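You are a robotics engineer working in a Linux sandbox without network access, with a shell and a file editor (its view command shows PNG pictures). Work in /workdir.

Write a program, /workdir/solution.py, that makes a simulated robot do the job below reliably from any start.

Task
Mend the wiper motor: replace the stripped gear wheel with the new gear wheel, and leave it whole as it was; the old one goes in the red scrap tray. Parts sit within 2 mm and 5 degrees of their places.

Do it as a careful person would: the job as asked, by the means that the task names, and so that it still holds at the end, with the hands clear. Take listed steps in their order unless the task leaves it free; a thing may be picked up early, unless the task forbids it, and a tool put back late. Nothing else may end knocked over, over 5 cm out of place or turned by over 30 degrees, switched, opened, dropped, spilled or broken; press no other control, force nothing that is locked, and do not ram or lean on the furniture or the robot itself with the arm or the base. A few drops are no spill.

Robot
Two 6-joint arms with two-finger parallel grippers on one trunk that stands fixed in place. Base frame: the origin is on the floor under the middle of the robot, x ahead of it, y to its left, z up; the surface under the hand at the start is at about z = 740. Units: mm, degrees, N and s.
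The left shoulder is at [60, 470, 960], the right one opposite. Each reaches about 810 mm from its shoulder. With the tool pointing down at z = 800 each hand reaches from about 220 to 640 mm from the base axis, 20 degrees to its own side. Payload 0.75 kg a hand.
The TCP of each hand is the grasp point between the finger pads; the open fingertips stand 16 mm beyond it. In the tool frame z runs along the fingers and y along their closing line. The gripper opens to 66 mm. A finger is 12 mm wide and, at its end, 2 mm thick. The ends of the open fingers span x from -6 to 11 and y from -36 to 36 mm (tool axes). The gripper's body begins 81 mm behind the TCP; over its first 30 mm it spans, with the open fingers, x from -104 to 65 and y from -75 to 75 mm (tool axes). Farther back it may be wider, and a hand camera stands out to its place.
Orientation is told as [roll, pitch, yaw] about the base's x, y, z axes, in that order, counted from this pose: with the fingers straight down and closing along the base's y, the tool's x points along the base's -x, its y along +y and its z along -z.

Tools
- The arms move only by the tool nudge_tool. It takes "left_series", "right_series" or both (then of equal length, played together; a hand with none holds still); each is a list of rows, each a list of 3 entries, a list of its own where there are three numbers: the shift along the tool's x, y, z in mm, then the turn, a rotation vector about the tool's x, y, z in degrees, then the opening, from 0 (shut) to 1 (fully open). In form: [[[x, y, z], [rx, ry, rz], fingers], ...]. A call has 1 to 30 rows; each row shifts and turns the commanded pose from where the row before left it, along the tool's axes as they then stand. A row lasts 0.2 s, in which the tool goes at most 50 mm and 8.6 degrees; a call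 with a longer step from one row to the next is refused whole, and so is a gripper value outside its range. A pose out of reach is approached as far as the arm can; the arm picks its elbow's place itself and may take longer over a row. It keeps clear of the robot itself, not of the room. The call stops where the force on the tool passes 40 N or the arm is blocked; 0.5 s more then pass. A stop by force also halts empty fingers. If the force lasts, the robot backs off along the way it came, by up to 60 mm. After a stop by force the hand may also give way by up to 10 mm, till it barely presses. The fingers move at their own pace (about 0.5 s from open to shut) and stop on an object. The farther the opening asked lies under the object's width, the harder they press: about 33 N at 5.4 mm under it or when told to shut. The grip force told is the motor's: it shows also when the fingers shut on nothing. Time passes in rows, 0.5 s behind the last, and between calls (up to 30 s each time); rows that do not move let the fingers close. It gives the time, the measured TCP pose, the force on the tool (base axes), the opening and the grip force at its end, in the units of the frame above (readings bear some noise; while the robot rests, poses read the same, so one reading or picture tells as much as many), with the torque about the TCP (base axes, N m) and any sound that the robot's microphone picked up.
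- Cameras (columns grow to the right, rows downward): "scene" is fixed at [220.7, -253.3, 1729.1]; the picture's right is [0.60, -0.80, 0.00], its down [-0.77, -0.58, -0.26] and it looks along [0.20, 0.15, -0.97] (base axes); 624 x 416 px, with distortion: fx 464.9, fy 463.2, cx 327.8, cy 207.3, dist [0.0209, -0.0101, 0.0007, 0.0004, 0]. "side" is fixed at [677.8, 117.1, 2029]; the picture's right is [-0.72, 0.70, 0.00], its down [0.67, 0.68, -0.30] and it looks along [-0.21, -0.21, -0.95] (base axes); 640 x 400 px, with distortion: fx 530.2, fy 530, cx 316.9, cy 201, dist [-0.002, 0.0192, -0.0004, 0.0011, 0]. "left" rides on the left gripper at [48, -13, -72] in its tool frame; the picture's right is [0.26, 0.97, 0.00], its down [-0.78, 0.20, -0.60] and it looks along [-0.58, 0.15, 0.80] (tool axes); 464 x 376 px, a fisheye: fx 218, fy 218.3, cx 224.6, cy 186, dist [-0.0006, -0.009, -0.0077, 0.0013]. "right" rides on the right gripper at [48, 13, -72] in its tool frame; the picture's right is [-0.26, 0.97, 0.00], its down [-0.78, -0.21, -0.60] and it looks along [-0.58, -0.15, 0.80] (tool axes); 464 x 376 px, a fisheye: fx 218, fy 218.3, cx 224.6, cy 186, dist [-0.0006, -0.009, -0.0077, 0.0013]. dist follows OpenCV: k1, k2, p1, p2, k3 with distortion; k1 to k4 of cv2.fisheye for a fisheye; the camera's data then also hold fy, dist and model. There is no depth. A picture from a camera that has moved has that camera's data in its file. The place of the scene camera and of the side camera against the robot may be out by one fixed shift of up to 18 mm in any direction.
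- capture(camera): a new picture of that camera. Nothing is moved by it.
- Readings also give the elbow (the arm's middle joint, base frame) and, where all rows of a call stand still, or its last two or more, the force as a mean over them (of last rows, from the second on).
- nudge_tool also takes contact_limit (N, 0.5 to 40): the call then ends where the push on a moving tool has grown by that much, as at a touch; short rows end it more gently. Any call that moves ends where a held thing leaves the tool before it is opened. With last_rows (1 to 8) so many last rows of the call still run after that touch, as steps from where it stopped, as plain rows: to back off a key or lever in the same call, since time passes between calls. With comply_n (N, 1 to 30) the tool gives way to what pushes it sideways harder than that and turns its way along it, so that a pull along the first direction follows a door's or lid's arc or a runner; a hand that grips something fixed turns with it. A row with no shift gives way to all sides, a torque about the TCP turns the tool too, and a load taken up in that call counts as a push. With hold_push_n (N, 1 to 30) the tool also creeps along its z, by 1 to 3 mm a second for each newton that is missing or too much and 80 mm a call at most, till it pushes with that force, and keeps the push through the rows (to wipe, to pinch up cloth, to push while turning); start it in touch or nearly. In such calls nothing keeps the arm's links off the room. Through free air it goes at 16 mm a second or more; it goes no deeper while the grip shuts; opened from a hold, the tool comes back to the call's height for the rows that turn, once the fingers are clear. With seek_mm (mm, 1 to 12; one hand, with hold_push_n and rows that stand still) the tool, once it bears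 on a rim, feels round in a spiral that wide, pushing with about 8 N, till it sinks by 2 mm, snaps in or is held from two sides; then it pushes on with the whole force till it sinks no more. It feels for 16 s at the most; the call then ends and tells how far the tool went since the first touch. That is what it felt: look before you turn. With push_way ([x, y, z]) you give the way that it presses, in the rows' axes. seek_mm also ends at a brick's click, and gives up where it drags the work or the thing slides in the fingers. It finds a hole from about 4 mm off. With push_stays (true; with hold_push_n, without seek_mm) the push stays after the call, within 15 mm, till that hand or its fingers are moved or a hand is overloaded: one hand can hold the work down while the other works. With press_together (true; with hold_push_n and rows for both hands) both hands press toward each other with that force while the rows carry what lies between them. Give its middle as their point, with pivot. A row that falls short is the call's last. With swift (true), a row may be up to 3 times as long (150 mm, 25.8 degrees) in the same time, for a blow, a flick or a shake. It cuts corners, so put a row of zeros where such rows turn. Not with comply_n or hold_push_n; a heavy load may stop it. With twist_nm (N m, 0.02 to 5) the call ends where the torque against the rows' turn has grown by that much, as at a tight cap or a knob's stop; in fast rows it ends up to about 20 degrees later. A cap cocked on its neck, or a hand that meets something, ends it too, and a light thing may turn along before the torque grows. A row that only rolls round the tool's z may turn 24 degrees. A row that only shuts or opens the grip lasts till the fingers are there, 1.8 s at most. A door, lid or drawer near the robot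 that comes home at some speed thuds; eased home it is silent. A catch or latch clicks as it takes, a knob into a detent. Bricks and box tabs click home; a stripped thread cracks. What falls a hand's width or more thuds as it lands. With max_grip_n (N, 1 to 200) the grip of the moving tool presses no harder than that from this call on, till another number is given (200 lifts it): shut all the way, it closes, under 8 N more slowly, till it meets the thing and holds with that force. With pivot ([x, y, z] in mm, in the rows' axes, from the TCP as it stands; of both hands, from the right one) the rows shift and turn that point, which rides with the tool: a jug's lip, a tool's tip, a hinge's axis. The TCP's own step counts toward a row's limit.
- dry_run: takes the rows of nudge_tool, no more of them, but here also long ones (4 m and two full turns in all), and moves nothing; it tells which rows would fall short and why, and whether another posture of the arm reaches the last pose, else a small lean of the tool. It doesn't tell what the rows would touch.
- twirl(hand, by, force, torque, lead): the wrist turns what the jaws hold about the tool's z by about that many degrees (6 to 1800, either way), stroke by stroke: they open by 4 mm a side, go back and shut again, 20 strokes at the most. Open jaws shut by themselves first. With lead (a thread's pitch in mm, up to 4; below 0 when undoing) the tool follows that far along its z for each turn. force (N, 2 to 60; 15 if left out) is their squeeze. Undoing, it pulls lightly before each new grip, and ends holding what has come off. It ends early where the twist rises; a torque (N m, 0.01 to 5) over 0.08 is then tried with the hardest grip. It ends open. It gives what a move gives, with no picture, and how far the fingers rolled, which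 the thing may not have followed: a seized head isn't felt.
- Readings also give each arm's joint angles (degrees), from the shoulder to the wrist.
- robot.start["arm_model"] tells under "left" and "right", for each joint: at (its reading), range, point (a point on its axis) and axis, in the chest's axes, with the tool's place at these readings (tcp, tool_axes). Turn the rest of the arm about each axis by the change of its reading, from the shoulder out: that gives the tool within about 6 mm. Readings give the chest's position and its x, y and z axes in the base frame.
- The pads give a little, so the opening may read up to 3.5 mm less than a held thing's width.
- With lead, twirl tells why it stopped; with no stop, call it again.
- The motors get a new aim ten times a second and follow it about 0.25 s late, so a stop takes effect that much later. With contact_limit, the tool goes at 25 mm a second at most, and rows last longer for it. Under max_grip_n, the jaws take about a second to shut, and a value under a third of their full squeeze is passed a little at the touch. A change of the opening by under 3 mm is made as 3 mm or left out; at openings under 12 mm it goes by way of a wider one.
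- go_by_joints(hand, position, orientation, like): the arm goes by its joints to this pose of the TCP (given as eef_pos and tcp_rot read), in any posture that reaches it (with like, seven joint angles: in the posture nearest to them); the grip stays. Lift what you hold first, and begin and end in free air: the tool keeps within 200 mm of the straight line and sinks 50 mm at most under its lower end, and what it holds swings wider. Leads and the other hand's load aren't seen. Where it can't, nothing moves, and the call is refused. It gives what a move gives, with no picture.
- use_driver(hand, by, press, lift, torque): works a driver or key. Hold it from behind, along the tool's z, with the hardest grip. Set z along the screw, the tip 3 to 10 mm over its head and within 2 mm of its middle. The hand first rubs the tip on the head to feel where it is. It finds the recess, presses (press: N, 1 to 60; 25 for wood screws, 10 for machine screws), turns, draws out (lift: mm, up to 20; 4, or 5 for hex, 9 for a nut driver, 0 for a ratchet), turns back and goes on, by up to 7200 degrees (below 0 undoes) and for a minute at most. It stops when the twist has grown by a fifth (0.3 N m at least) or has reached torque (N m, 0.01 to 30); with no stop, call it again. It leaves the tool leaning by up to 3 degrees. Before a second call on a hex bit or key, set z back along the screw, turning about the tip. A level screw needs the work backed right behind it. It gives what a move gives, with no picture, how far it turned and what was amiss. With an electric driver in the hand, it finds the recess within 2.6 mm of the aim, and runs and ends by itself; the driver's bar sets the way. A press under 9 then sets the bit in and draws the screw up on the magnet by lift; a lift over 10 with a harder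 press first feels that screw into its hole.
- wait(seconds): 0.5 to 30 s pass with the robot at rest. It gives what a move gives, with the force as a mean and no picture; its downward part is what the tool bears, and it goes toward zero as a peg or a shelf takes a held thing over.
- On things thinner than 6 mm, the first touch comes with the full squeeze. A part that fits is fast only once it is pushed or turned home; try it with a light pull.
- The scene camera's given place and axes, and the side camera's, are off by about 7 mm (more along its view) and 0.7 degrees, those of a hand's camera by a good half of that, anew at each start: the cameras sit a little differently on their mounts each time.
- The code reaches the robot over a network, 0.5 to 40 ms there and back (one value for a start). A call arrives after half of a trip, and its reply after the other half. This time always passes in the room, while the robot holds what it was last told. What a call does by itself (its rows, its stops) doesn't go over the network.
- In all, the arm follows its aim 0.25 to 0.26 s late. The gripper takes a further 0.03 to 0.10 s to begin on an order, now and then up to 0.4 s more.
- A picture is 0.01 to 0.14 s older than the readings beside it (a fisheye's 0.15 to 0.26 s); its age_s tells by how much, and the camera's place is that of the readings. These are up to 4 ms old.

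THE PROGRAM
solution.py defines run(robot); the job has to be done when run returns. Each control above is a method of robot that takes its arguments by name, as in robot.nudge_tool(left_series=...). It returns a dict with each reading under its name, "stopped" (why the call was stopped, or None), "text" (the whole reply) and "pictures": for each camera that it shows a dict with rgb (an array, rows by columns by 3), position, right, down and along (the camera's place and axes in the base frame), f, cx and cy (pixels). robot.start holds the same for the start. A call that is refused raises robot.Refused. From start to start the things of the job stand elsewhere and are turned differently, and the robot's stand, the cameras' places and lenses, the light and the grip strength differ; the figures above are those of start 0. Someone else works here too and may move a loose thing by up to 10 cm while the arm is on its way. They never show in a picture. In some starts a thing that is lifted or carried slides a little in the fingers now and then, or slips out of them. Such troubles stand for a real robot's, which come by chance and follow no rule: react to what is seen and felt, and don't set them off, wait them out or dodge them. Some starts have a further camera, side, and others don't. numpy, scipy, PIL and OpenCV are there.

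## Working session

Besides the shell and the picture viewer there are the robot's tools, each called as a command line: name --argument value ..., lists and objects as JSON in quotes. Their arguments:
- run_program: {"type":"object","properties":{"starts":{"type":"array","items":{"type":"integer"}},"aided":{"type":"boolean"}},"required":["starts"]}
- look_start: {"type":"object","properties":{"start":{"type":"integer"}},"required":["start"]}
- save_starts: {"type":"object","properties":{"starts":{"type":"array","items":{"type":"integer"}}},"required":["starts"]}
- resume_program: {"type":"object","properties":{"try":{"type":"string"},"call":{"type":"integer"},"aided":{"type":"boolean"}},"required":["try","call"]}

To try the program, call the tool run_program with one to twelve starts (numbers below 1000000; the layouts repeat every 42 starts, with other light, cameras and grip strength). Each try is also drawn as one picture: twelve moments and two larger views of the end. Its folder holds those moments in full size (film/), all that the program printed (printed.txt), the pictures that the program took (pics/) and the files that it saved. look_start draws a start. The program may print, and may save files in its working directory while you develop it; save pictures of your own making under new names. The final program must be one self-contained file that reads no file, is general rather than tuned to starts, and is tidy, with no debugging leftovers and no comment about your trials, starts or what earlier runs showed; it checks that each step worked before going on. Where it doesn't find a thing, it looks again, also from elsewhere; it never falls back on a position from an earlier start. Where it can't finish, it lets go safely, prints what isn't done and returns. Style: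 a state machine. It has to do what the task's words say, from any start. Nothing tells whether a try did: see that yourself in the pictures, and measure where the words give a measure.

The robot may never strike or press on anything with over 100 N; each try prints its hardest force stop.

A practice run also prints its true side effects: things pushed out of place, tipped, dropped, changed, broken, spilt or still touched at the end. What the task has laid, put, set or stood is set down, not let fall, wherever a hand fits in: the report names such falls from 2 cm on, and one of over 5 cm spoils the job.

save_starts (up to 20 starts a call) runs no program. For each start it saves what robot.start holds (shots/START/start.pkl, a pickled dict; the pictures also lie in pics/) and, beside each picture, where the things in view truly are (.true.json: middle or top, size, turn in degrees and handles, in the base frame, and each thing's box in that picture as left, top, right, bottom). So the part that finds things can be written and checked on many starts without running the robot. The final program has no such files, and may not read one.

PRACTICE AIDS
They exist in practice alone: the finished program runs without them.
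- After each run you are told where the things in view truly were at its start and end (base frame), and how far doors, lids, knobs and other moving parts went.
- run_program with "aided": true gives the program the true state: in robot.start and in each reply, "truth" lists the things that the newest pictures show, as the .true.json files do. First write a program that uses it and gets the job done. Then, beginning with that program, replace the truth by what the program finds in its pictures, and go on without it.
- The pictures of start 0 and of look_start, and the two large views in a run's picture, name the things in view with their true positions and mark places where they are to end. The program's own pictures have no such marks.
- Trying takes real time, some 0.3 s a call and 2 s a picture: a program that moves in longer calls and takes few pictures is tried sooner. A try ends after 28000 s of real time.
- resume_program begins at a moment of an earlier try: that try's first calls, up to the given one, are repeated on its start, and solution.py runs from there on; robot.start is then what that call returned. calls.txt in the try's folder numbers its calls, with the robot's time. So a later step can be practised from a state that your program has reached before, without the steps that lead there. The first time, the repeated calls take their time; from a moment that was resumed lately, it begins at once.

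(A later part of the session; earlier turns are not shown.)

View /workdir/dev/a.png

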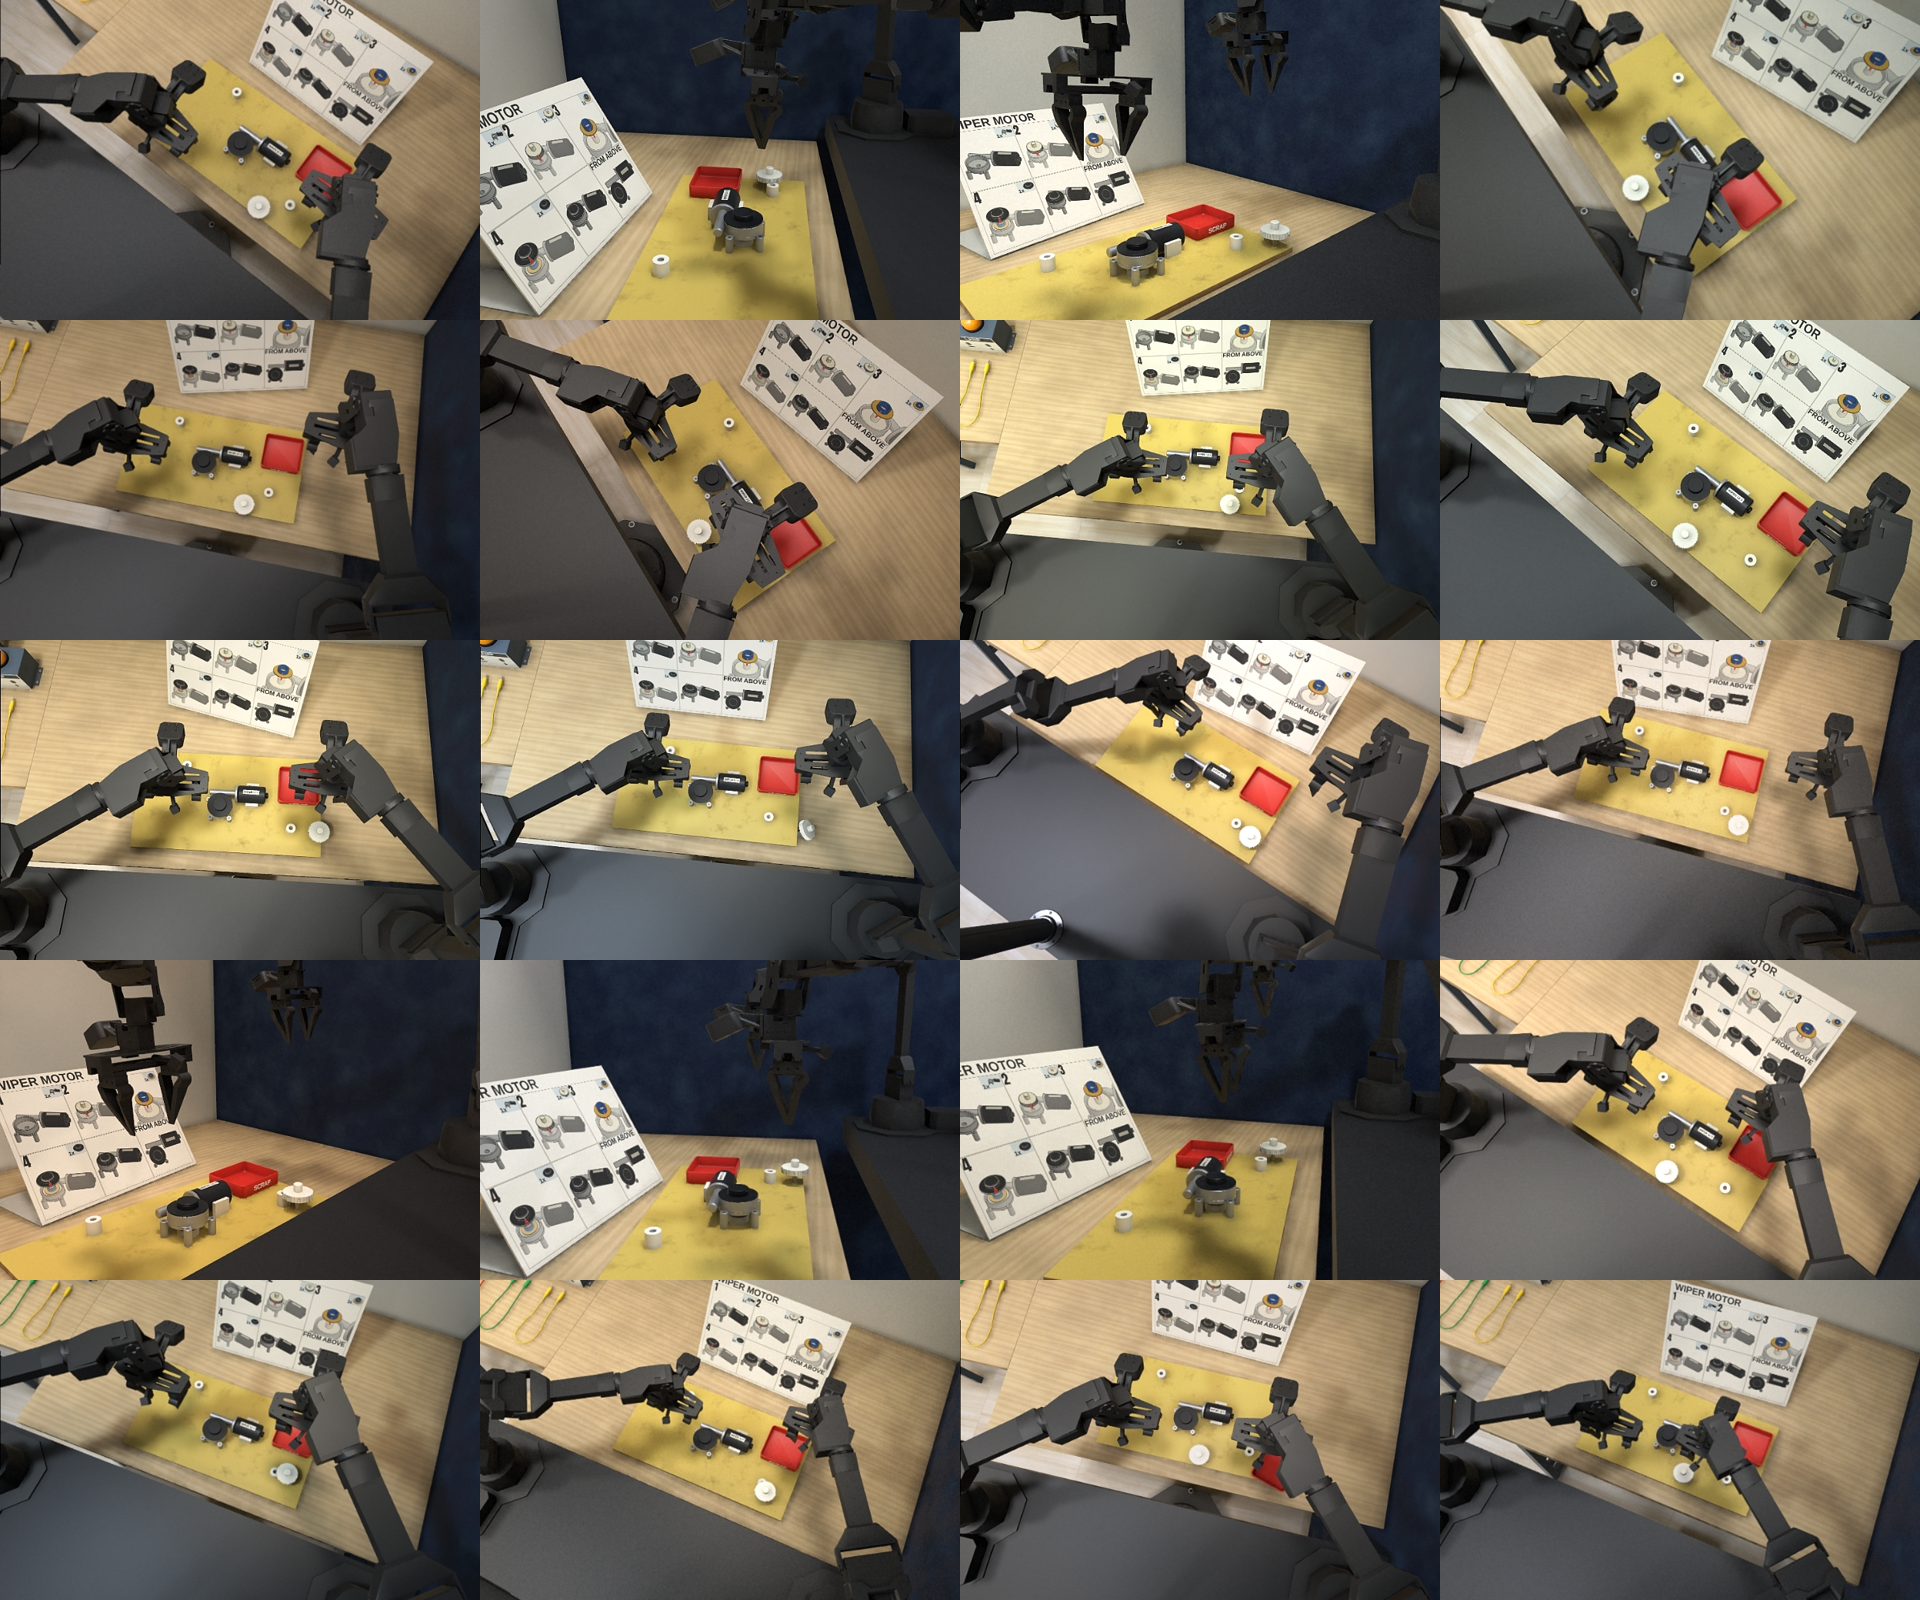

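View /workdir/dev/b.png

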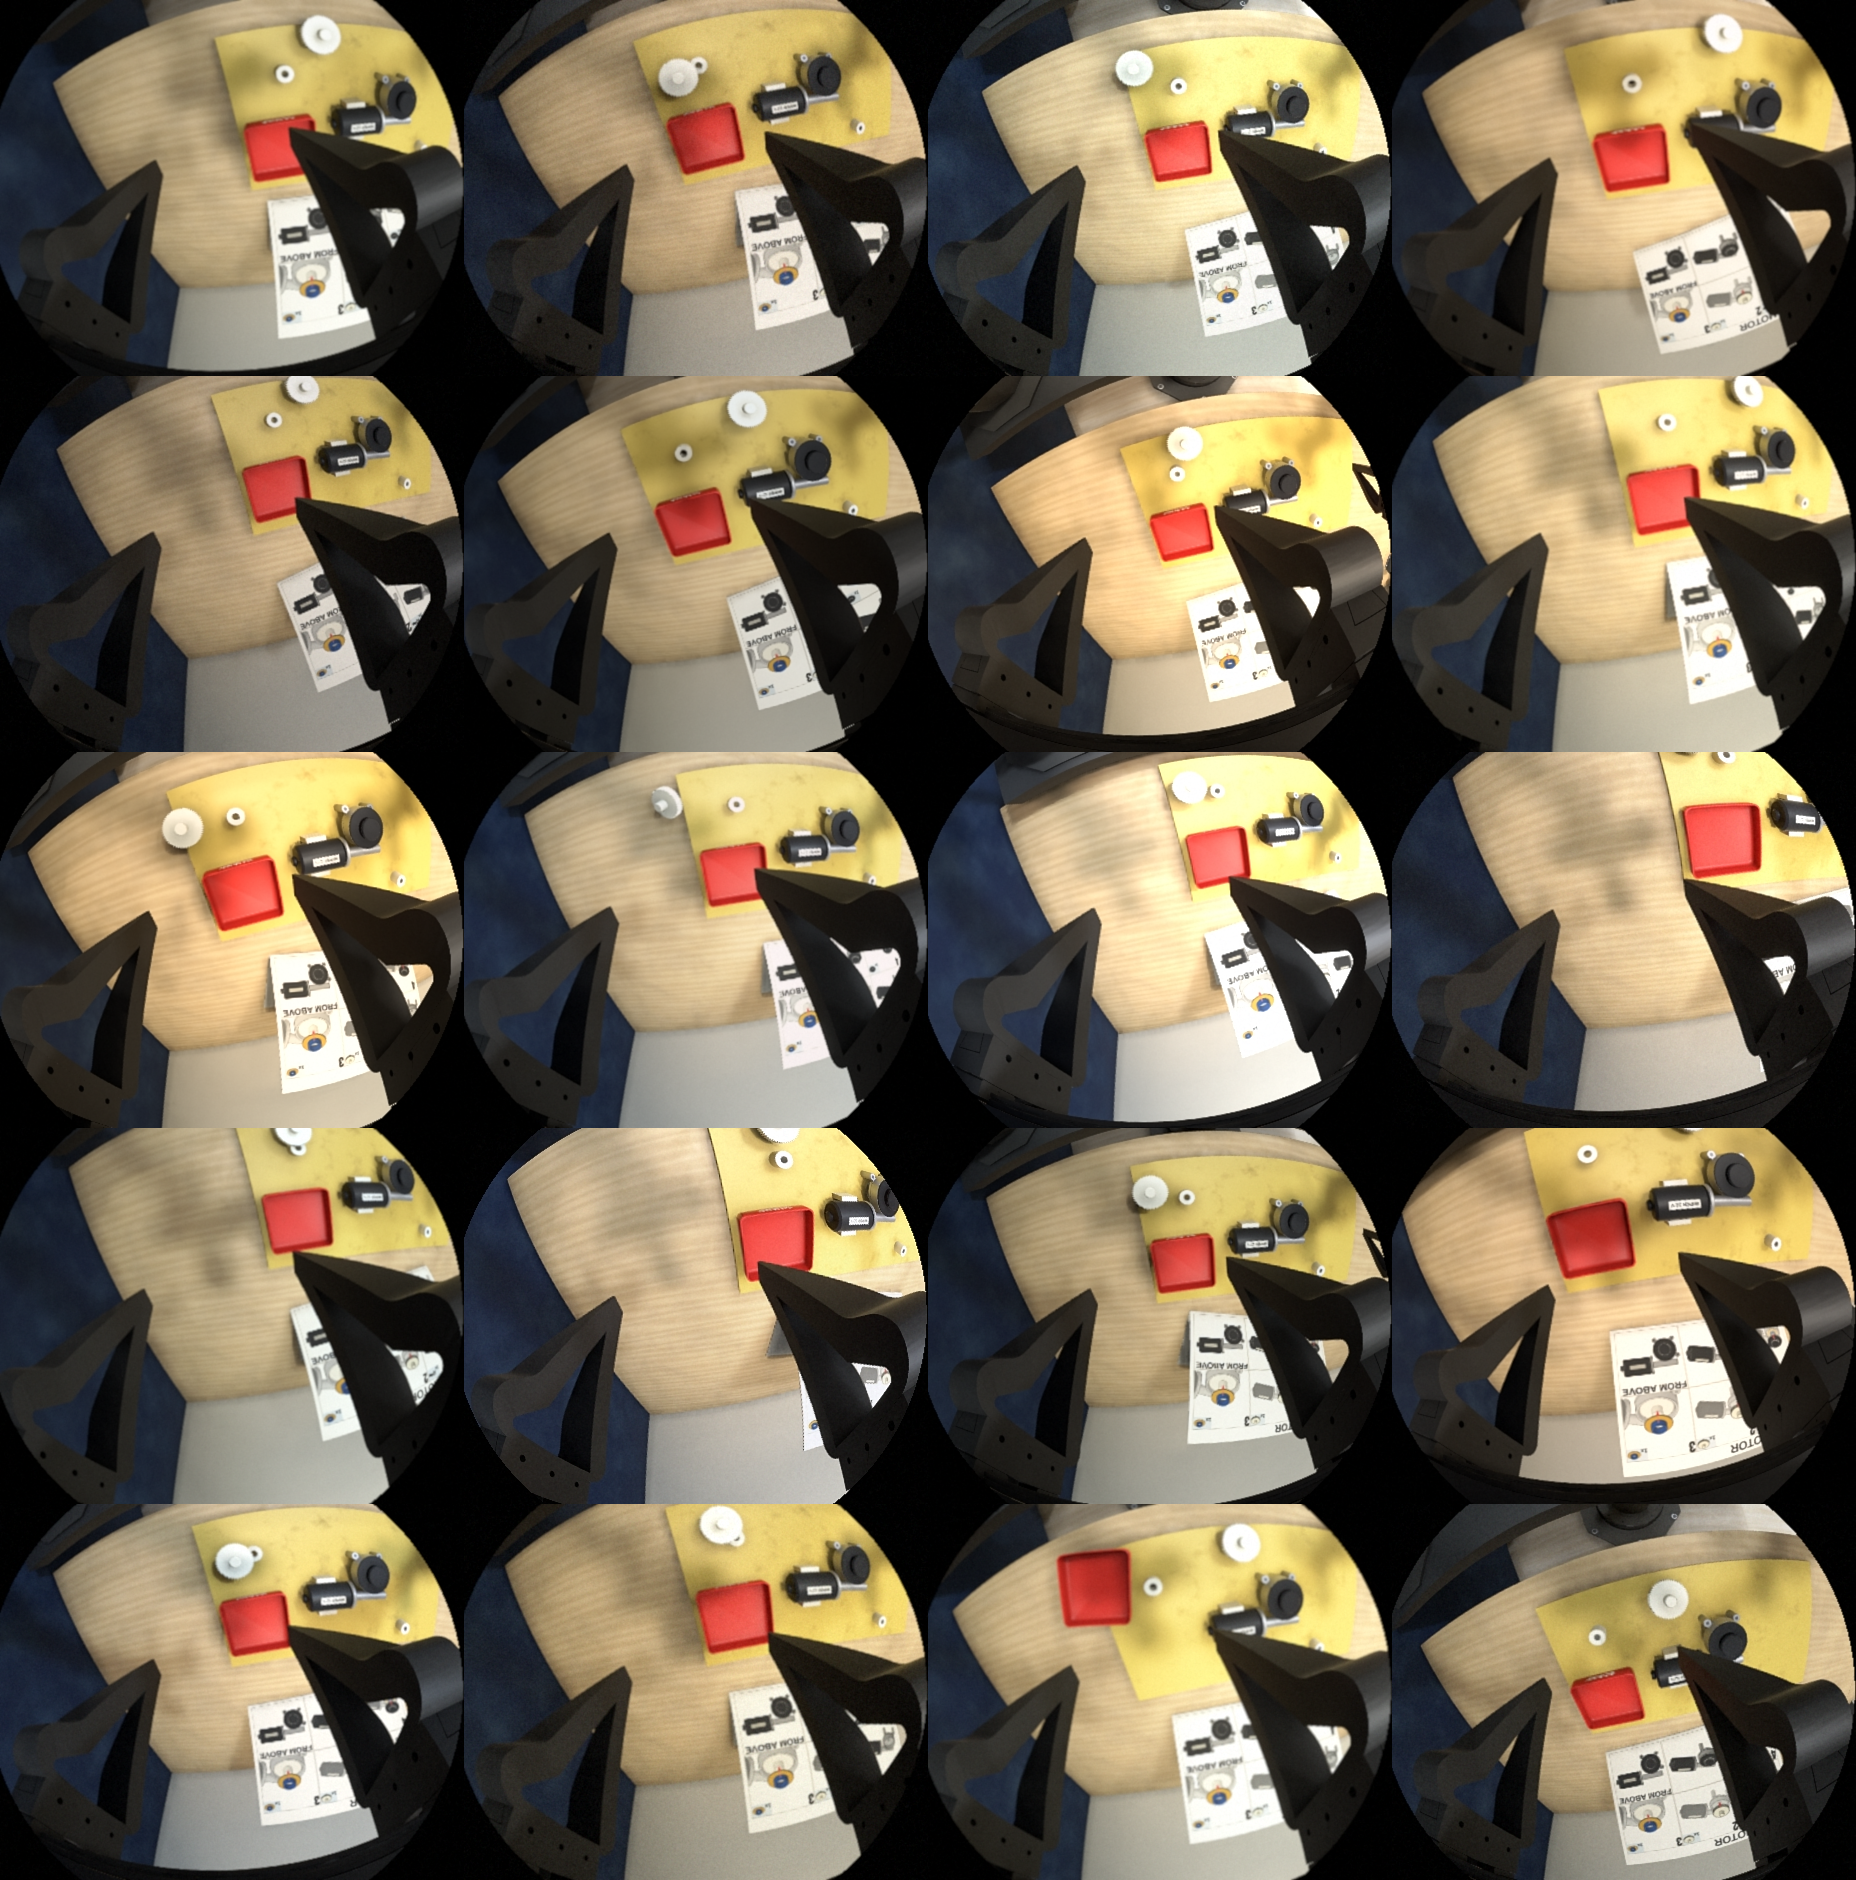

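save_starts --starts '[20,21,22,23,24,25,26,27,28,29,30,31,32,33,34,35,36,37,38,39]'

```text
shots/20: start.pkl, pics/000_scene.true.json, pics/000_right.true.json, pics/000_left.true.json, pics/000_side.true.json
shots/21: start.pkl, pics/000_scene.true.json, pics/000_right.true.json, pics/000_left.true.json, pics/000_side.true.json
shots/22: start.pkl, pics/000_scene.true.json, pics/000_right.true.json, pics/000_left.true.json, pics/000_side.true.json
shots/23: start.pkl, pics/000_scene.true.json, pics/000_right.true.json, pics/000_left.true.json, pics/000_side.true.json
shots/24: start.pkl, pics/000_scene.true.json, pics/000_right.true.json, pics/000_left.true.json, pics/000_side.true.json
shots/25: start.pkl, pics/000_scene.true.json, pics/000_right.true.json, pics/000_left.true.json, pics/000_side.true.json
shots/26: start.pkl, pics/000_scene.true.json, pics/000_right.true.json, pics/000_left.true.json, pics/000_side.true.json
shots/27: start.pkl, pics/000_scene.true.json, pics/000_right.true.json, pics/000_left.true.json, pics/000_side.true.json
shots/28: start.pkl, pics/000_scene.true.json, pics/000_right.true.json, pics/000_left.true.json, pics/000_side.true.json
shots/29: start.pkl, pics/000_scene.true.json, pics/000_right.true.json, pics/000_left.true.json, pics/000_side.true.json
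shots/30: start.pkl, pics/000_scene.true.json, pics/000_right.true.json, pics/000_left.true.json, pics/000_side.true.json
shots/31: start.pkl, pics/000_scene.true.json, pics/000_right.true.json, pics/000_left.true.json, pics/000_side.true.json
shots/32: start.pkl, pics/000_scene.true.json, pics/000_right.true.json, pics/000_left.true.json, pics/000_side.true.json
shots/33: start.pkl, pics/000_scene.true.json, pics/000_right.true.json, pics/000_left.true.json, pics/000_side.true.json
shots/34: start.pkl, pics/000_scene.true.json, pics/000_right.true.json, pics/000_left.true.json, pics/000_side.true.json
shots/35: start.pkl, pics/000_scene.true.json, pics/000_right.true.json, pics/000_left.true.json, pics/000_side.true.json
shots/36: start.pkl, pics/000_scene.true.json, pics/000_right.true.json, pics/000_left.true.json, pics/000_side.true.json
shots/37: start.pkl, pics/000_scene.true.json, pics/000_right.true.json, pics/000_left.true.json, pics/000_side.true.json
shots/38: start.pkl, pics/000_scene.true.json, pics/000_right.true.json, pics/000_left.true.json, pics/000_side.true.json
shots/39: start.pkl, pics/000_scene.true.json, pics/000_right.true.json, pics/000_left.true.json, pics/000_side.true.json
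```

save_starts --starts '[40,41,42,43,44,51,93,135,177,219,52,60,102,144,1000,2000,3000,50000,60001,700002]'

```text
shots/40: start.pkl, pics/000_scene.true.json, pics/000_right.true.json, pics/000_left.true.json, pics/000_side.true.json
shots/41: start.pkl, pics/000_scene.true.json, pics/000_right.true.json, pics/000_left.true.json, pics/000_side.true.json
shots/42: start.pkl, pics/000_scene.true.json, pics/000_right.true.json, pics/000_left.true.json, pics/000_side.true.json
shots/43: start.pkl, pics/000_scene.true.json, pics/000_right.true.json, pics/000_left.true.json, pics/000_side.true.json
shots/44: start.pkl, pics/000_scene.true.json, pics/000_right.true.json, pics/000_left.true.json, pics/000_side.true.json
shots/51: start.pkl, pics/000_scene.true.json, pics/000_right.true.json, pics/000_left.true.json, pics/000_side.true.json
shots/93: start.pkl, pics/000_scene.true.json, pics/000_right.true.json, pics/000_left.true.json, pics/000_side.true.json
shots/135: start.pkl, pics/000_scene.true.json, pics/000_right.true.json, pics/000_left.true.json, pics/000_side.true.json
shots/177: start.pkl, pics/000_scene.true.json, pics/000_right.true.json, pics/000_left.true.json, pics/000_side.true.json
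shots/219: start.pkl, pics/000_scene.true.json, pics/000_right.true.json, pics/000_left.true.json, pics/000_side.true.json
shots/52: start.pkl, pics/000_scene.true.json, pics/000_right.true.json, pics/000_left.true.json, pics/000_side.true.json
shots/60: start.pkl, pics/000_scene.true.json, pics/000_right.true.json, pics/000_left.true.json, pics/000_side.true.json
shots/102: start.pkl, pics/000_scene.true.json, pics/000_right.true.json, pics/000_left.true.json, pics/000_side.true.json
shots/144: start.pkl, pics/000_scene.true.json, pics/000_right.true.json, pics/000_left.true.json, pics/000_side.true.json
shots/1000: start.pkl, pics/000_scene.true.json, pics/000_right.true.json, pics/000_left.true.json, pics/000_side.true.json
shots/2000: start.pkl, pics/000_scene.true.json, pics/000_right.true.json, pics/000_left.true.json, pics/000_side.true.json
shots/3000: start.pkl, pics/000_scene.true.json, pics/000_right.true.json, pics/000_left.true.json, pics/000_side.true.json
shots/50000: start.pkl, pics/000_scene.true.json, pics/000_right.true.json, pics/000_left.true.json, pics/000_side.true.json
shots/60001: start.pkl, pics/000_scene.true.json, pics/000_right.true.json, pics/000_left.true.json, pics/000_side.true.json
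shots/700002: start.pkl, pics/000_scene.true.json, pics/000_right.true.json, pics/000_left.true.json, pics/000_side.true.json
```

```bash
cd /workdir; cat > dev/lst.py <<'E'
import pickle, json, numpy as np, os, sys
for s in sorted(int(x) for x in os.listdir('shots')):
    d=pickle.load(open(f'shots/{s}/start.pkl','rb'))
    T={}
    for c in d['pictures']:
        for t in json.load(open(f'shots/{s}/pics/000_{c}.true.json'))['things']:
            T[t['name']]=t
    def g(n):
        t=T.get(n)
        return (t['centre'],t['yaw'],t.get('tilt')) if t else None
    print(s, s%42, len(d['pictures']), 'gear',g('new gear wheel'),'cov',g('gear case cover'),'tray',g('red scrap tray'),'leaf',g('wiper motor leaflet'), [n for n in T if n not in ('new gear wheel','gear case cover','scrap','red scrap tray','wiper motor','yellow work board','wiper motor leaflet')])
E
python3 dev/lst.py
python3 -c "
from PIL import Image
import json
W=Image.new('RGB',(1600,1200))
k=0
for s,c in [(1,'scene'),(2,'scene'),(12,'scene'),(13,'scene'),(14,'scene'),(9,'scene'),(9,'side'),(9,'right'),(0,'right'),(3,'right'),(19,'right'),(5,'right')]:
    im=Image.open(f'shots/{s}/pics/000_{c}.png')
    t=[t for t in json.load(open(f'shots/{s}/pics/000_{c}.true.json'))['things'] if t['name']=='new gear wheel'][0]
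    b=t['box'];x=(b[0]+b[2])//2;y=(b[1]+b[3])//2
    W.paste(im.crop((x-35,y-35,x+35,y+35)).resize((400,400),Image.BICUBIC),((k%4)*400,(k//4)*400));k+=1
W.save('dev/a.png')
"
```

```text
0 0 4 gear ([321.0, -183.0, 779.0], -94.0, 0) cov ([427.0, -41.0, 805.0], -90.0, 1) tray ([507.0, -265.0, 767.0], -90.0, 0) leaf None []
1 1 4 gear ([336.0, -230.0, 779.0], 155.0, 0) cov ([377.0, 9.0, 805.0], -90.0, 1) tray ([457.0, -215.0, 767.0], -90.0, 0) leaf ([723.0, 11.0, 873.0], -97.0, 0) []
2 2 4 gear ([330.0, -309.0, 779.0], -136.0, 0) cov ([427.0, -41.0, 805.0], -90.0, 1) tray ([507.0, -265.0, 767.0], -90.0, 0) leaf None []
3 3 4 gear ([312.0, -53.0, 779.0], 109.0, 0) cov ([427.0, 9.0, 805.0], -90.0, 1) tray ([507.0, -215.0, 767.0], -90.0, 0) leaf None []
4 4 4 gear ([326.0, -181.0, 779.0], -90.0, 0) cov ([427.0, -41.0, 805.0], -90.0, 1) tray ([507.0, -265.0, 767.0], -90.0, 0) leaf None []
5 5 4 gear ([330.0, -132.0, 779.0], 21.0, 0) cov ([427.0, -41.0, 805.0], -90.0, 1) tray ([507.0, -265.0, 767.0], -90.0, 0) leaf None []
6 6 4 gear ([323.0, -218.0, 779.0], -143.0, 0) cov ([427.0, -41.0, 805.0], -90.0, 1) tray ([507.0, -265.0, 767.0], -90.0, 0) leaf None []
7 7 4 gear ([323.0, -96.0, 779.0], 176.0, 0) cov ([427.0, -41.0, 805.0], -90.0, 1) tray ([507.0, -265.0, 767.0], -90.0, 0) leaf None []
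8 8 4 gear ([319.0, -273.0, 779.0], -21.0, 0) cov ([377.0, 9.0, 805.0], -90.0, 1) tray ([457.0, -215.0, 767.0], -90.0, 0) leaf None []
9 9 4 gear ([300.0, -306.0, 761.0], 58.0, 47) cov ([377.0, 9.0, 805.0], -90.0, 1) tray ([457.0, -215.0, 767.0], -90.0, 0) leaf ([746.0, 47.0, 873.0], -91.0, 0) []
10 10 4 gear ([263.0, -297.0, 779.0], -158.0, 0) cov ([327.0, -41.0, 805.0], -90.0, 1) tray ([407.0, -265.0, 767.0], -90.0, 0) leaf ([672.0, -105.0, 873.0], -85.0, 0) []
11 11 4 gear ([295.0, -243.0, 779.0], -4.0, 0) cov ([377.0, 9.0, 805.0], -90.0, 1) tray ([457.0, -215.0, 767.0], -90.0, 0) leaf ([698.0, 18.0, 873.0], -85.0, 0) []
12 12 4 gear ([294.0, -198.0, 779.0], -134.0, 0) cov ([377.0, 9.0, 805.0], -90.0, 1) tray ([457.0, -215.0, 767.0], -90.0, 0) leaf ([732.0, -30.0, 873.0], -83.0, 0) []
13 13 4 gear ([322.0, -247.0, 779.0], 16.0, 0) cov ([427.0, -41.0, 805.0], -90.0, 1) tray ([507.0, -265.0, 767.0], -90.0, 0) leaf None []
14 14 4 gear ([308.0, -256.0, 779.0], 150.0, 0) cov ([377.0, 9.0, 805.0], -90.0, 1) tray ([457.0, -215.0, 767.0], -90.0, 0) leaf ([736.0, -34.0, 873.0], -105.0, 0) []
15 15 4 gear ([228.0, -44.0, 779.0], 161.0, 0) cov ([327.0, 9.0, 805.0], -90.0, 1) tray ([407.0, -215.0, 767.0], -90.0, 0) leaf ([719.0, -24.0, 873.0], -93.0, 0) []
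16 16 4 gear ([332.0, -228.0, 779.0], -80.0, 0) cov ([377.0, 9.0, 805.0], -90.0, 1) tray ([457.0, -215.0, 767.0], -90.0, 0) leaf None []
17 17 4 gear ([304.0, -213.0, 779.0], 21.0, 0) cov ([377.0, 9.0, 805.0], -90.0, 1) tray ([457.0, -215.0, 767.0], -90.0, 0) leaf ([735.0, -45.0, 873.0], -92.0, 0) []
18 18 4 gear ([332.0, -53.0, 779.0], -122.0, 0) cov ([427.0, 9.0, 805.0], -90.0, 1) tray ([353.0, -280.0, 767.0], -16.0, 0) leaf None []
19 19 4 gear ([343.0, -75.0, 779.0], 87.0, 0) cov ([427.0, 9.0, 805.0], -90.0, 1) tray ([507.0, -215.0, 767.0], -90.0, 0) leaf None []
20 20 4 gear ([321.0, -9.0, 779.0], 66.0, 0) cov ([427.0, 9.0, 805.0], -90.0, 1) tray ([507.0, -215.0, 767.0], -90.0, 0) leaf None []
21 21 4 gear ([341.0, -232.0, 779.0], 165.0, 0) cov ([377.0, 9.0, 805.0], -90.0, 1) tray ([457.0, -215.0, 767.0], -90.0, 0) leaf None []
22 22 4 gear ([334.0, -283.0, 779.0], 86.0, 0) cov ([377.0, 9.0, 805.0], -90.0, 1) tray ([457.0, -215.0, 767.0], -90.0, 0) leaf None []
23 23 4 gear ([346.0, -226.0, 779.0], -55.0, 0) cov ([377.0, 9.0, 805.0], -90.0, 1) tray ([457.0, -215.0, 767.0], -90.0, 0) leaf None []
24 24 4 gear ([341.0, -208.0, 779.0], -95.0, 0) cov ([377.0, 9.0, 805.0], -90.0, 1) tray ([457.0, -215.0, 767.0], -90.0, 0) leaf ([734.0, 16.0, 873.0], -94.0, 0) []
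25 25 4 gear ([326.0, -232.0, 779.0], -160.0, 0) cov ([427.0, -41.0, 805.0], -90.0, 1) tray ([469.0, -270.0, 767.0], 10.0, 0) leaf None []
26 26 4 gear ([335.0, -169.0, 779.0], 59.0, 0) cov ([427.0, -41.0, 805.0], -90.0, 1) tray ([507.0, -265.0, 767.0], -90.0, 0) leaf None []
27 27 4 gear ([323.0, -174.0, 779.0], 10.0, 0) cov ([427.0, 9.0, 805.0], -90.0, 1) tray ([507.0, -215.0, 767.0], -90.0, 0) leaf None []
28 28 4 gear ([320.0, -266.0, 779.0], -72.0, 0) cov ([377.0, 9.0, 805.0], -90.0, 1) tray ([457.0, -215.0, 767.0], -90.0, 0) leaf None []
29 29 4 gear ([317.0, -251.0, 779.0], 104.0, 0) cov ([377.0, 9.0, 805.0], -90.0, 1) tray ([457.0, -215.0, 767.0], -90.0, 0) leaf None []
30 30 4 gear ([327.0, -272.0, 779.0], -21.0, 0) cov ([427.0, -41.0, 805.0], -90.0, 1) tray ([507.0, -265.0, 767.0], -90.0, 0) leaf None []
31 31 4 gear ([306.0, -233.0, 779.0], 95.0, 0) cov ([377.0, 9.0, 805.0], -90.0, 1) tray ([457.0, -215.0, 767.0], -90.0, 0) leaf ([731.0, -62.0, 873.0], -97.0, 0) []
32 32 4 gear ([293.0, -217.0, 779.0], -54.0, 0) cov ([327.0, 9.0, 805.0], -90.0, 1) tray ([407.0, -215.0, 767.0], -90.0, 0) leaf ([715.0, 19.0, 873.0], -93.0, 0) []
33 33 4 gear ([309.0, -256.0, 779.0], 103.0, 0) cov ([377.0, 9.0, 805.0], -90.0, 1) tray ([457.0, -215.0, 767.0], -90.0, 0) leaf ([714.0, 48.0, 873.0], -90.0, 0) []
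34 34 4 gear ([321.0, -53.0, 779.0], 166.0, 0) cov ([427.0, -41.0, 805.0], -90.0, 1) tray ([507.0, -265.0, 767.0], -90.0, 0) leaf None []
35 35 4 gear ([321.0, -279.0, 779.0], -26.0, 0) cov ([427.0, -41.0, 805.0], -90.0, 1) tray ([507.0, -265.0, 767.0], -90.0, 0) leaf None []
36 36 4 gear ([286.0, -206.0, 779.0], 28.0, 0) cov ([377.0, 9.0, 805.0], -90.0, 1) tray ([457.0, -215.0, 767.0], -90.0, 0) leaf ([730.0, 7.0, 873.0], -83.0, 0) []
37 37 4 gear ([334.0, -306.0, 761.0], 116.0, 47) cov ([377.0, 9.0, 805.0], -90.0, 1) tray ([457.0, -215.0, 767.0], -90.0, 0) leaf None []
38 38 4 gear ([323.0, -300.0, 779.0], 30.0, 0) cov ([427.0, -41.0, 805.0], -90.0, 1) tray ([507.0, -265.0, 767.0], -90.0, 0) leaf None []
39 39 4 gear ([315.0, -153.0, 779.0], 117.0, 0) cov ([427.0, -41.0, 805.0], -90.0, 1) tray ([507.0, -265.0, 767.0], -90.0, 0) leaf ([765.0, -16.0, 873.0], -94.0, 0) []
40 40 4 gear ([285.0, -173.0, 779.0], 115.0, 0) cov ([377.0, 9.0, 805.0], -90.0, 1) tray ([457.0, -215.0, 767.0], -90.0, 0) leaf None []
41 41 4 gear ([319.0, -243.0, 779.0], 8.0, 0) cov ([377.0, 9.0, 805.0], -90.0, 1) tray ([457.0, -215.0, 767.0], -90.0, 0) leaf ([710.0, -19.0, 873.0], -92.0, 0) []
42 0 4 gear ([321.0, -183.0, 779.0], -94.0, 0) cov ([427.0, -41.0, 805.0], -90.0, 1) tray ([507.0, -265.0, 767.0], -90.0, 0) leaf ([751.0, -102.0, 873.0], -93.0, 0) []
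43 1 4 gear ([336.0, -230.0, 779.0], 155.0, 0) cov ([377.0, 9.0, 805.0], -90.0, 1) tray ([457.0, -215.0, 767.0], -90.0, 0) leaf ([723.0, 11.0, 873.0], -97.0, 0) []
44 2 4 gear ([330.0, -309.0, 779.0], -136.0, 0) cov ([427.0, -41.0, 805.0], -90.0, 1) tray ([507.0, -265.0, 767.0], -90.0, 0) leaf None []
51 9 4 gear ([300.0, -306.0, 761.0], 58.0, 47) cov ([377.0, 9.0, 805.0], -90.0, 1) tray ([457.0, -215.0, 767.0], -90.0, 0) leaf ([746.0, 47.0, 873.0], -91.0, 0) []
52 10 4 gear ([263.0, -297.0, 779.0], -158.0, 0) cov ([327.0, -41.0, 805.0], -90.0, 1) tray ([407.0, -265.0, 767.0], -90.0, 0) leaf ([672.0, -105.0, 873.0], -85.0, 0) []
60 18 4 gear ([332.0, -53.0, 779.0], -122.0, 0) cov ([427.0, 9.0, 805.0], -90.0, 1) tray ([353.0, -280.0, 767.0], -16.0, 0) leaf None []
93 9 4 gear ([300.0, -306.0, 761.0], 58.0, 47) cov ([377.0, 9.0, 805.0], -90.0, 1) tray ([457.0, -215.0, 767.0], -90.0, 0) leaf ([746.0, 47.0, 873.0], -91.0, 0) []
102 18 4 gear ([332.0, -53.0, 779.0], -122.0, 0) cov ([427.0, 9.0, 805.0], -90.0, 1) tray ([353.0, -280.0, 767.0], -16.0, 0) leaf None []
135 9 4 gear ([300.0, -306.0, 761.0], 58.0, 47) cov ([377.0, 9.0, 805.0], -90.0, 1) tray ([457.0, -215.0, 767.0], -90.0, 0) leaf ([746.0, 47.0, 873.0], -91.0, 0) []
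144 18 4 gear ([332.0, -53.0, 779.0], -122.0, 0) cov ([427.0, 9.0, 805.0], -90.0, 1) tray ([353.0, -280.0, 767.0], -16.0, 0) leaf None []
177 9 4 gear ([300.0, -306.0, 761.0], 58.0, 47) cov ([377.0, 9.0, 805.0], -90.0, 1) tray ([457.0, -215.0, 767.0], -90.0, 0) leaf ([746.0, 47.0, 873.0], -91.0, 0) []
219 9 4 gear ([300.0, -306.0, 761.0], 58.0, 47) cov ([377.0, 9.0, 805.0], -90.0, 1) tray ([457.0, -215.0, 767.0], -90.0, 0) leaf ([746.0, 47.0, 873.0], -91.0, 0) []
1000 34 4 gear ([321.0, -53.0, 779.0], 166.0, 0) cov ([427.0, -41.0, 805.0], -90.0, 1) tray ([507.0, -265.0, 767.0], -90.0, 0) leaf None []
2000 26 4 gear ([335.0, -169.0, 779.0], 59.0, 0) cov ([427.0, -41.0, 805.0], -90.0, 1) tray ([507.0, -265.0, 767.0], -90.0, 0) leaf None []
3000 18 4 gear ([332.0, -53.0, 779.0], -122.0, 0) cov ([427.0, 9.0, 805.0], -90.0, 1) tray ([353.0, -280.0, 767.0], -16.0, 0) leaf None []
50000 20 4 gear ([321.0, -9.0, 779.0], 66.0, 0) cov ([427.0, 9.0, 805.0], -90.0, 1) tray ([507.0, -215.0, 767.0], -90.0, 0) leaf None []
60001 25 4 gear ([326.0, -232.0, 779.0], -160.0, 0) cov ([427.0, -41.0, 805.0], -90.0, 1) tray ([469.0, -270.0, 767.0], 10.0, 0) leaf None []
700002 30 4 gear ([327.0, -272.0, 779.0], -21.0, 0) cov ([427.0, -41.0, 805.0], -90.0, 1) tray ([507.0, -265.0, 767.0], -90.0, 0) leaf None []
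```

View /workdir/dev/a.png

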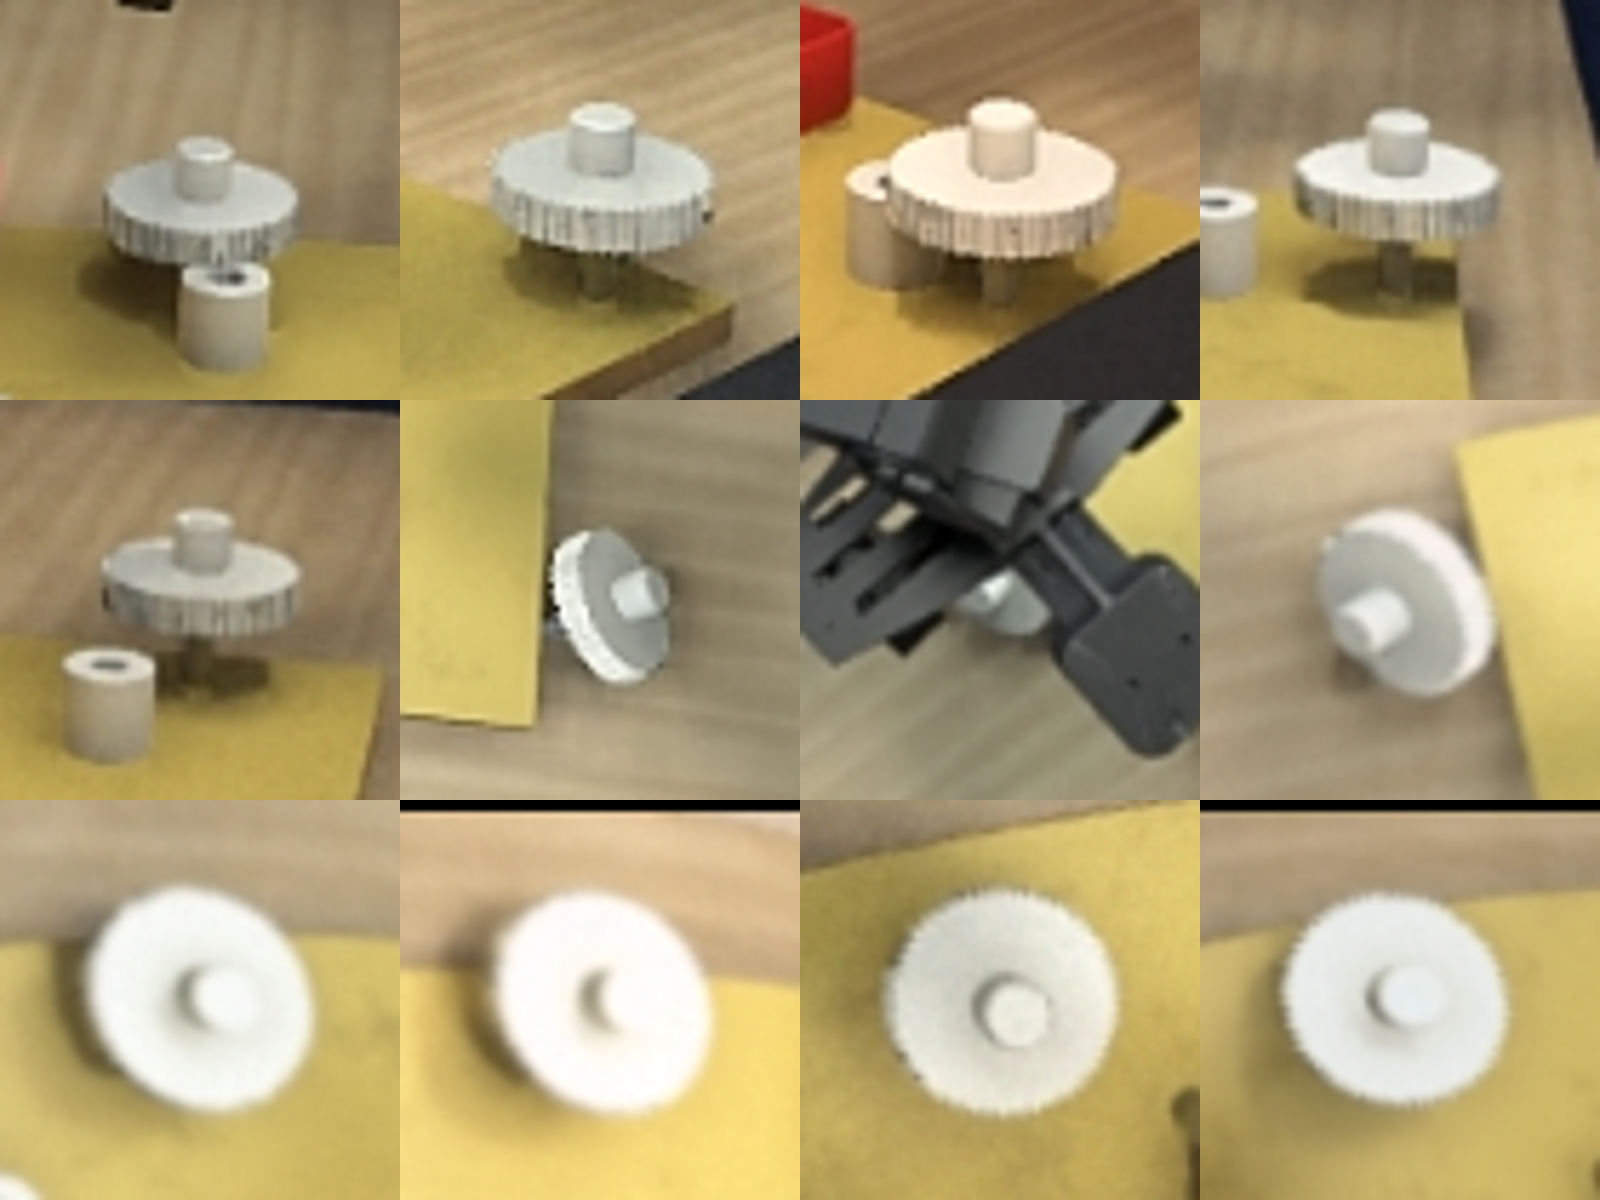

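```bash
cd /workdir; cat > dev/base.py <<'E'
import numpy as np, pickle, time
from scipy.spatial.transform import Rotation as Rot
R0=np.diag([-1.,1,-1])
def rot(rpy): return Rot.from_euler('xyz',rpy,degrees=True).as_matrix()@R0
def rpy(R): return Rot.from_matrix(R@R0).as_euler('xyz',degrees=True)
SH={'right':np.array([60.,-470,960]),'left':np.array([60.,470,960])}
def radial(h,p,tilt=0,spin=0):
    d=np.array(p)[:2]-SH[h][:2]
    yaw=np.degrees(np.arctan2(d[1],d[0]))
    return rot([0,-tilt,yaw+spin])
class Arm:
    def __init__(s,robot,h):
        s.robot=robot; s.h=h; s.r=robot.start; s.g=1.0
        s.cp,s.cR=s.pose()
    def pose(s): return np.array(s.r[s.h+'_eef_pos']),rot(s.r[s.h+'_tcp_rot'])
    def show(s,tag=''):
        p,R=s.pose(); r=s.r;h=s.h
        print(tag,'t',r['time'],'cmd',s.cp.round(1),rpy(s.cR).round(1),'meas',p,r[h+'_tcp_rot'],'F',r[h+'_contact_force'],'T',r[h+'_wrist_torque'],'gap',r[h+'_finger_gap'],r[h+'_finger_force'],'q',r[h+'_joint angles'],'stop',r['stopped'],list(r.get('pictures',{})))
    def go(s,p,R=None,g=None,step=30,ast=6,rest=0,**kw):
        p=np.array(p,float); R=s.cR if R is None else R
        if g is not None: s.g=g
        rv=Rot.from_matrix(s.cR.T@R).as_rotvec(degrees=True)
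        n=int(max(1,np.ceil(np.linalg.norm(p-s.cp)/step),np.ceil(np.linalg.norm(rv)/ast)))
        rows=[];Rc=s.cR
        for i in range(n):
            rows.append([(Rc.T@(p-s.cp)/n).tolist(),(rv/n).tolist(),s.g]); Rc=Rc@Rot.from_rotvec(rv/n,degrees=True).as_matrix()
        rows+=[[[0,0,0],[0,0,0],s.g]]*rest
        for i in range(0,len(rows),30):
            s.r=s.robot.nudge_tool(**{s.h+'_series':rows[i:i+30]},**kw)
        s.cp,s.cR=p,R
        return s.r
E
cat dev/base.py > solution.py; cat >> solution.py <<'E'
def run(robot):
    print([m for m in dir(robot) if not m.startswith('_')])
    print(robot.start.get('truth'))
    L=Arm(robot,'left'); A=Arm(robot,'right')
    L.show()
    L.go([250,300,1050]); L.show(); print(L.r['text']); print(L.r.keys())
    A.show()
    for i in range(3):
        A.go(A.cp); A.show('zero')
    c=np.array([427,-41,805.])
    A.go([380,-100,950],radial('right',c,0)); A.show()
    for i in range(3):
        A.go(A.cp); A.show('zero')
    r=robot.capture(camera='right'); print(r['text']); print(r.keys()); print(r.get('truth'))
    for dz,t in [(100,10),(70,10),(45,10)]:
        A.go(c+[0,0,dz],radial('right',c,t),rest=2); A.show()
        r=robot.capture(camera='right')
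    for i in range(5):
        A.go(A.cp+[1,0,0]); A.show('x+1')
    for i in range(5):
        A.go(A.cp+[-1,0,0]); A.show('x-1')
    for i in range(5):
        A.go(A.cp+[0,0,1]); A.show('z+1')
    r=robot.capture(camera='scene')
    r=robot.capture(camera='side')
E
```

```text
(no output)
```

run_program --starts '[0]' --aided true

```text
start 0: the program ran to its end; ended at 24 s after 32 calls; force stops 0; side effects: none; picture: runs/004_start0/film.png
truly, at the start (base frame, mm): new gear wheel middle [321.0, -183.0, 779.0], turned -94.0 degrees; gear case cover middle [427.0, -41.0, 805.0], turned -90.0 degrees; scrap top [507.0, -265.0, 756.0], turned -90.0 degrees; red scrap tray middle [507.0, -265.0, 767.0], turned -90.0 degrees; wiper motor middle [442.0, -87.0, 778.0], turned -90.0 degrees; yellow work board middle [452.0, -60.0, 761.0], turned -90.0 degrees
truly, at the end (base frame, mm): new gear wheel middle [321.0, -183.0, 779.0], turned -94.0 degrees; gear case cover middle [427.0, -41.0, 805.0], turned -90.0 degrees; scrap top [507.0, -265.0, 756.0], turned -90.0 degrees; wiper motor middle [442.0, -87.0, 778.0], turned -90.0 degrees; yellow work board middle [452.0, -60.0, 761.0], turned -90.0 degrees; red scrap tray middle [507.0, -265.0, 767.0], turned -90.0 degrees; wiper motor leaflet middle [751.0, -102.0, 873.0], turned -93.0 degrees
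] stop None []
x+1 t 15.8 cmd [431. -41. 850.] [ -0.  -10.   49.5] meas [430.2 -41.5 850.5] [-0.3, -9.8, 49.4] F [-4.2, -5.0, -1.0] T [0.07, -0.05, -0.01] gap 65.9 0.0 q [49.3, 42.7, 0.0, 65.4, -0.3, 62.2, 0.0] stop None []
x+1 t 16.5 cmd [432. -41. 850.] [ -0.  -10.   49.5] meas [431.2 -42.3 850.3] [-0.3, -9.8, 49.4] F [-4.7, -3.8, 0.6] T [0.09, -0.01, 0.02] gap 65.9 0.0 q [49.1, 42.7, 0.0, 65.3, -0.3, 62.2, -0.2] stop None []
x-1 t 17.2 cmd [431. -41. 850.] [ -0.  -10.   49.5] meas [431.4 -42.2 850.3] [-0.3, -9.8, 49.4] F [-3.1, -3.9, 0.1] T [0.0, -0.02, 0.02] gap 65.9 0.0 q [49.1, 42.7, 0.0, 65.3, -0.3, 62.2, -0.2] stop None []
x-1 t 17.9 cmd [430. -41. 850.] [ -0.  -10.   49.5] meas [431.4 -42.2 850.3] [-0.3, -9.8, 49.4] F [-1.1, -0.4, 1.4] T [-0.04, 0.06, -0.01] gap 65.9 0.1 q [49.1, 42.7, 0.0, 65.3, -0.3, 62.2, -0.2] stop None []
x-1 t 18.6 cmd [429. -41. 850.] [ -0.  -10.   49.5] meas [431.2 -42.2 850.1] [-0.3, -9.8, 49.4] F [1.9, 1.7, 0.5] T [-0.05, 0.08, -0.03] gap 65.9 0.1 q [49.1, 42.7, 0.0, 65.3, -0.3, 62.2, -0.2] stop None []
x-1 t 19.4 cmd [428. -41. 850.] [ -0.  -10.   49.5] meas [431.1 -42.2 849.9] [-0.3, -9.8, 49.4] F [0.8, 1.1, 1.1] T [-0.08, 0.05, -0.04] gap 65.9 0.0 q [49.2, 42.7, 0.0, 65.3, -0.3, 62.2, -0.2] stop None []
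x-1 t 20.1 cmd [427. -41. 850.] [ -0.  -10.   49.5] meas [429.2 -42.1 848.4] [-0.3, -9.6, 49.4] F [2.1, 2.0, 0.9] T [-0.12, 0.08, 0.02] gap 65.9 0.1 q [49.3, 42.7, 0.0, 65.6, -0.3, 62.1, 0.0] stop None []
z+1 t 20.8 cmd [427. -41. 851.] [ -0.  -10.   49.5] meas [429.1 -42.1 848.2] [-0.3, -9.5, 49.5] F [1.4, 0.4, 0.8] T [-0.05, 0.07, -0.02] gap 65.9 0.0 q [49.3, 42.7, 0.0, 65.6, -0.3, 62.1, 0.0] stop None []
z+1 t 21.5 cmd [427. -41. 852.] [ -0.  -10.   49.5] meas [428.9 -42.1 848.2] [-0.3, -9.5, 49.4] F [-0.1, 0.1, 0.1] T [0.08, -0.03, 0.0] gap 65.9 0.1 q [49.3, 42.7, 0.0, 65.7, -0.3, 62.1, 0.0] stop None []
z+1 t 22.2 cmd [427. -41. 853.] [ -0.  -10.   49.5] meas [428.8 -42.1 848.1] [-0.3, -9.5, 49.5] F [0.1, -0.5, 0.6] T [0.09, -0.04, 0.0] gap 65.9 0.1 q [49.4, 42.7, 0.0, 65.7, -0.3, 62.1, 0.0] stop None []
z+1 t 22.9 cmd [427. -41. 854.] [ -0.  -10.   49.5] meas [428.8 -42.3 848.1] [-0.3, -9.4, 49.5] F [-0.2, 0.0, -0.7] T [0.13, -0.08, -0.02] gap 65.9 0.1 q [49.4, 42.7, 0.0, 65.7, -0.3, 62.2, 0.0] stop None []
z+1 t 23.6 cmd [427. -41. 855.] [ -0.  -10.   49.5] meas [428.1 -43.3 848. ] [-0.3, -9.2, 49.5] F [-2.0, -1.8, -0.8] T [0.08, -0.07, -0.03] gap 65.9 0.1 q [49.4, 42.7, 0.0, 65.7, -0.3, 62.5, 0.0] stop None []
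```

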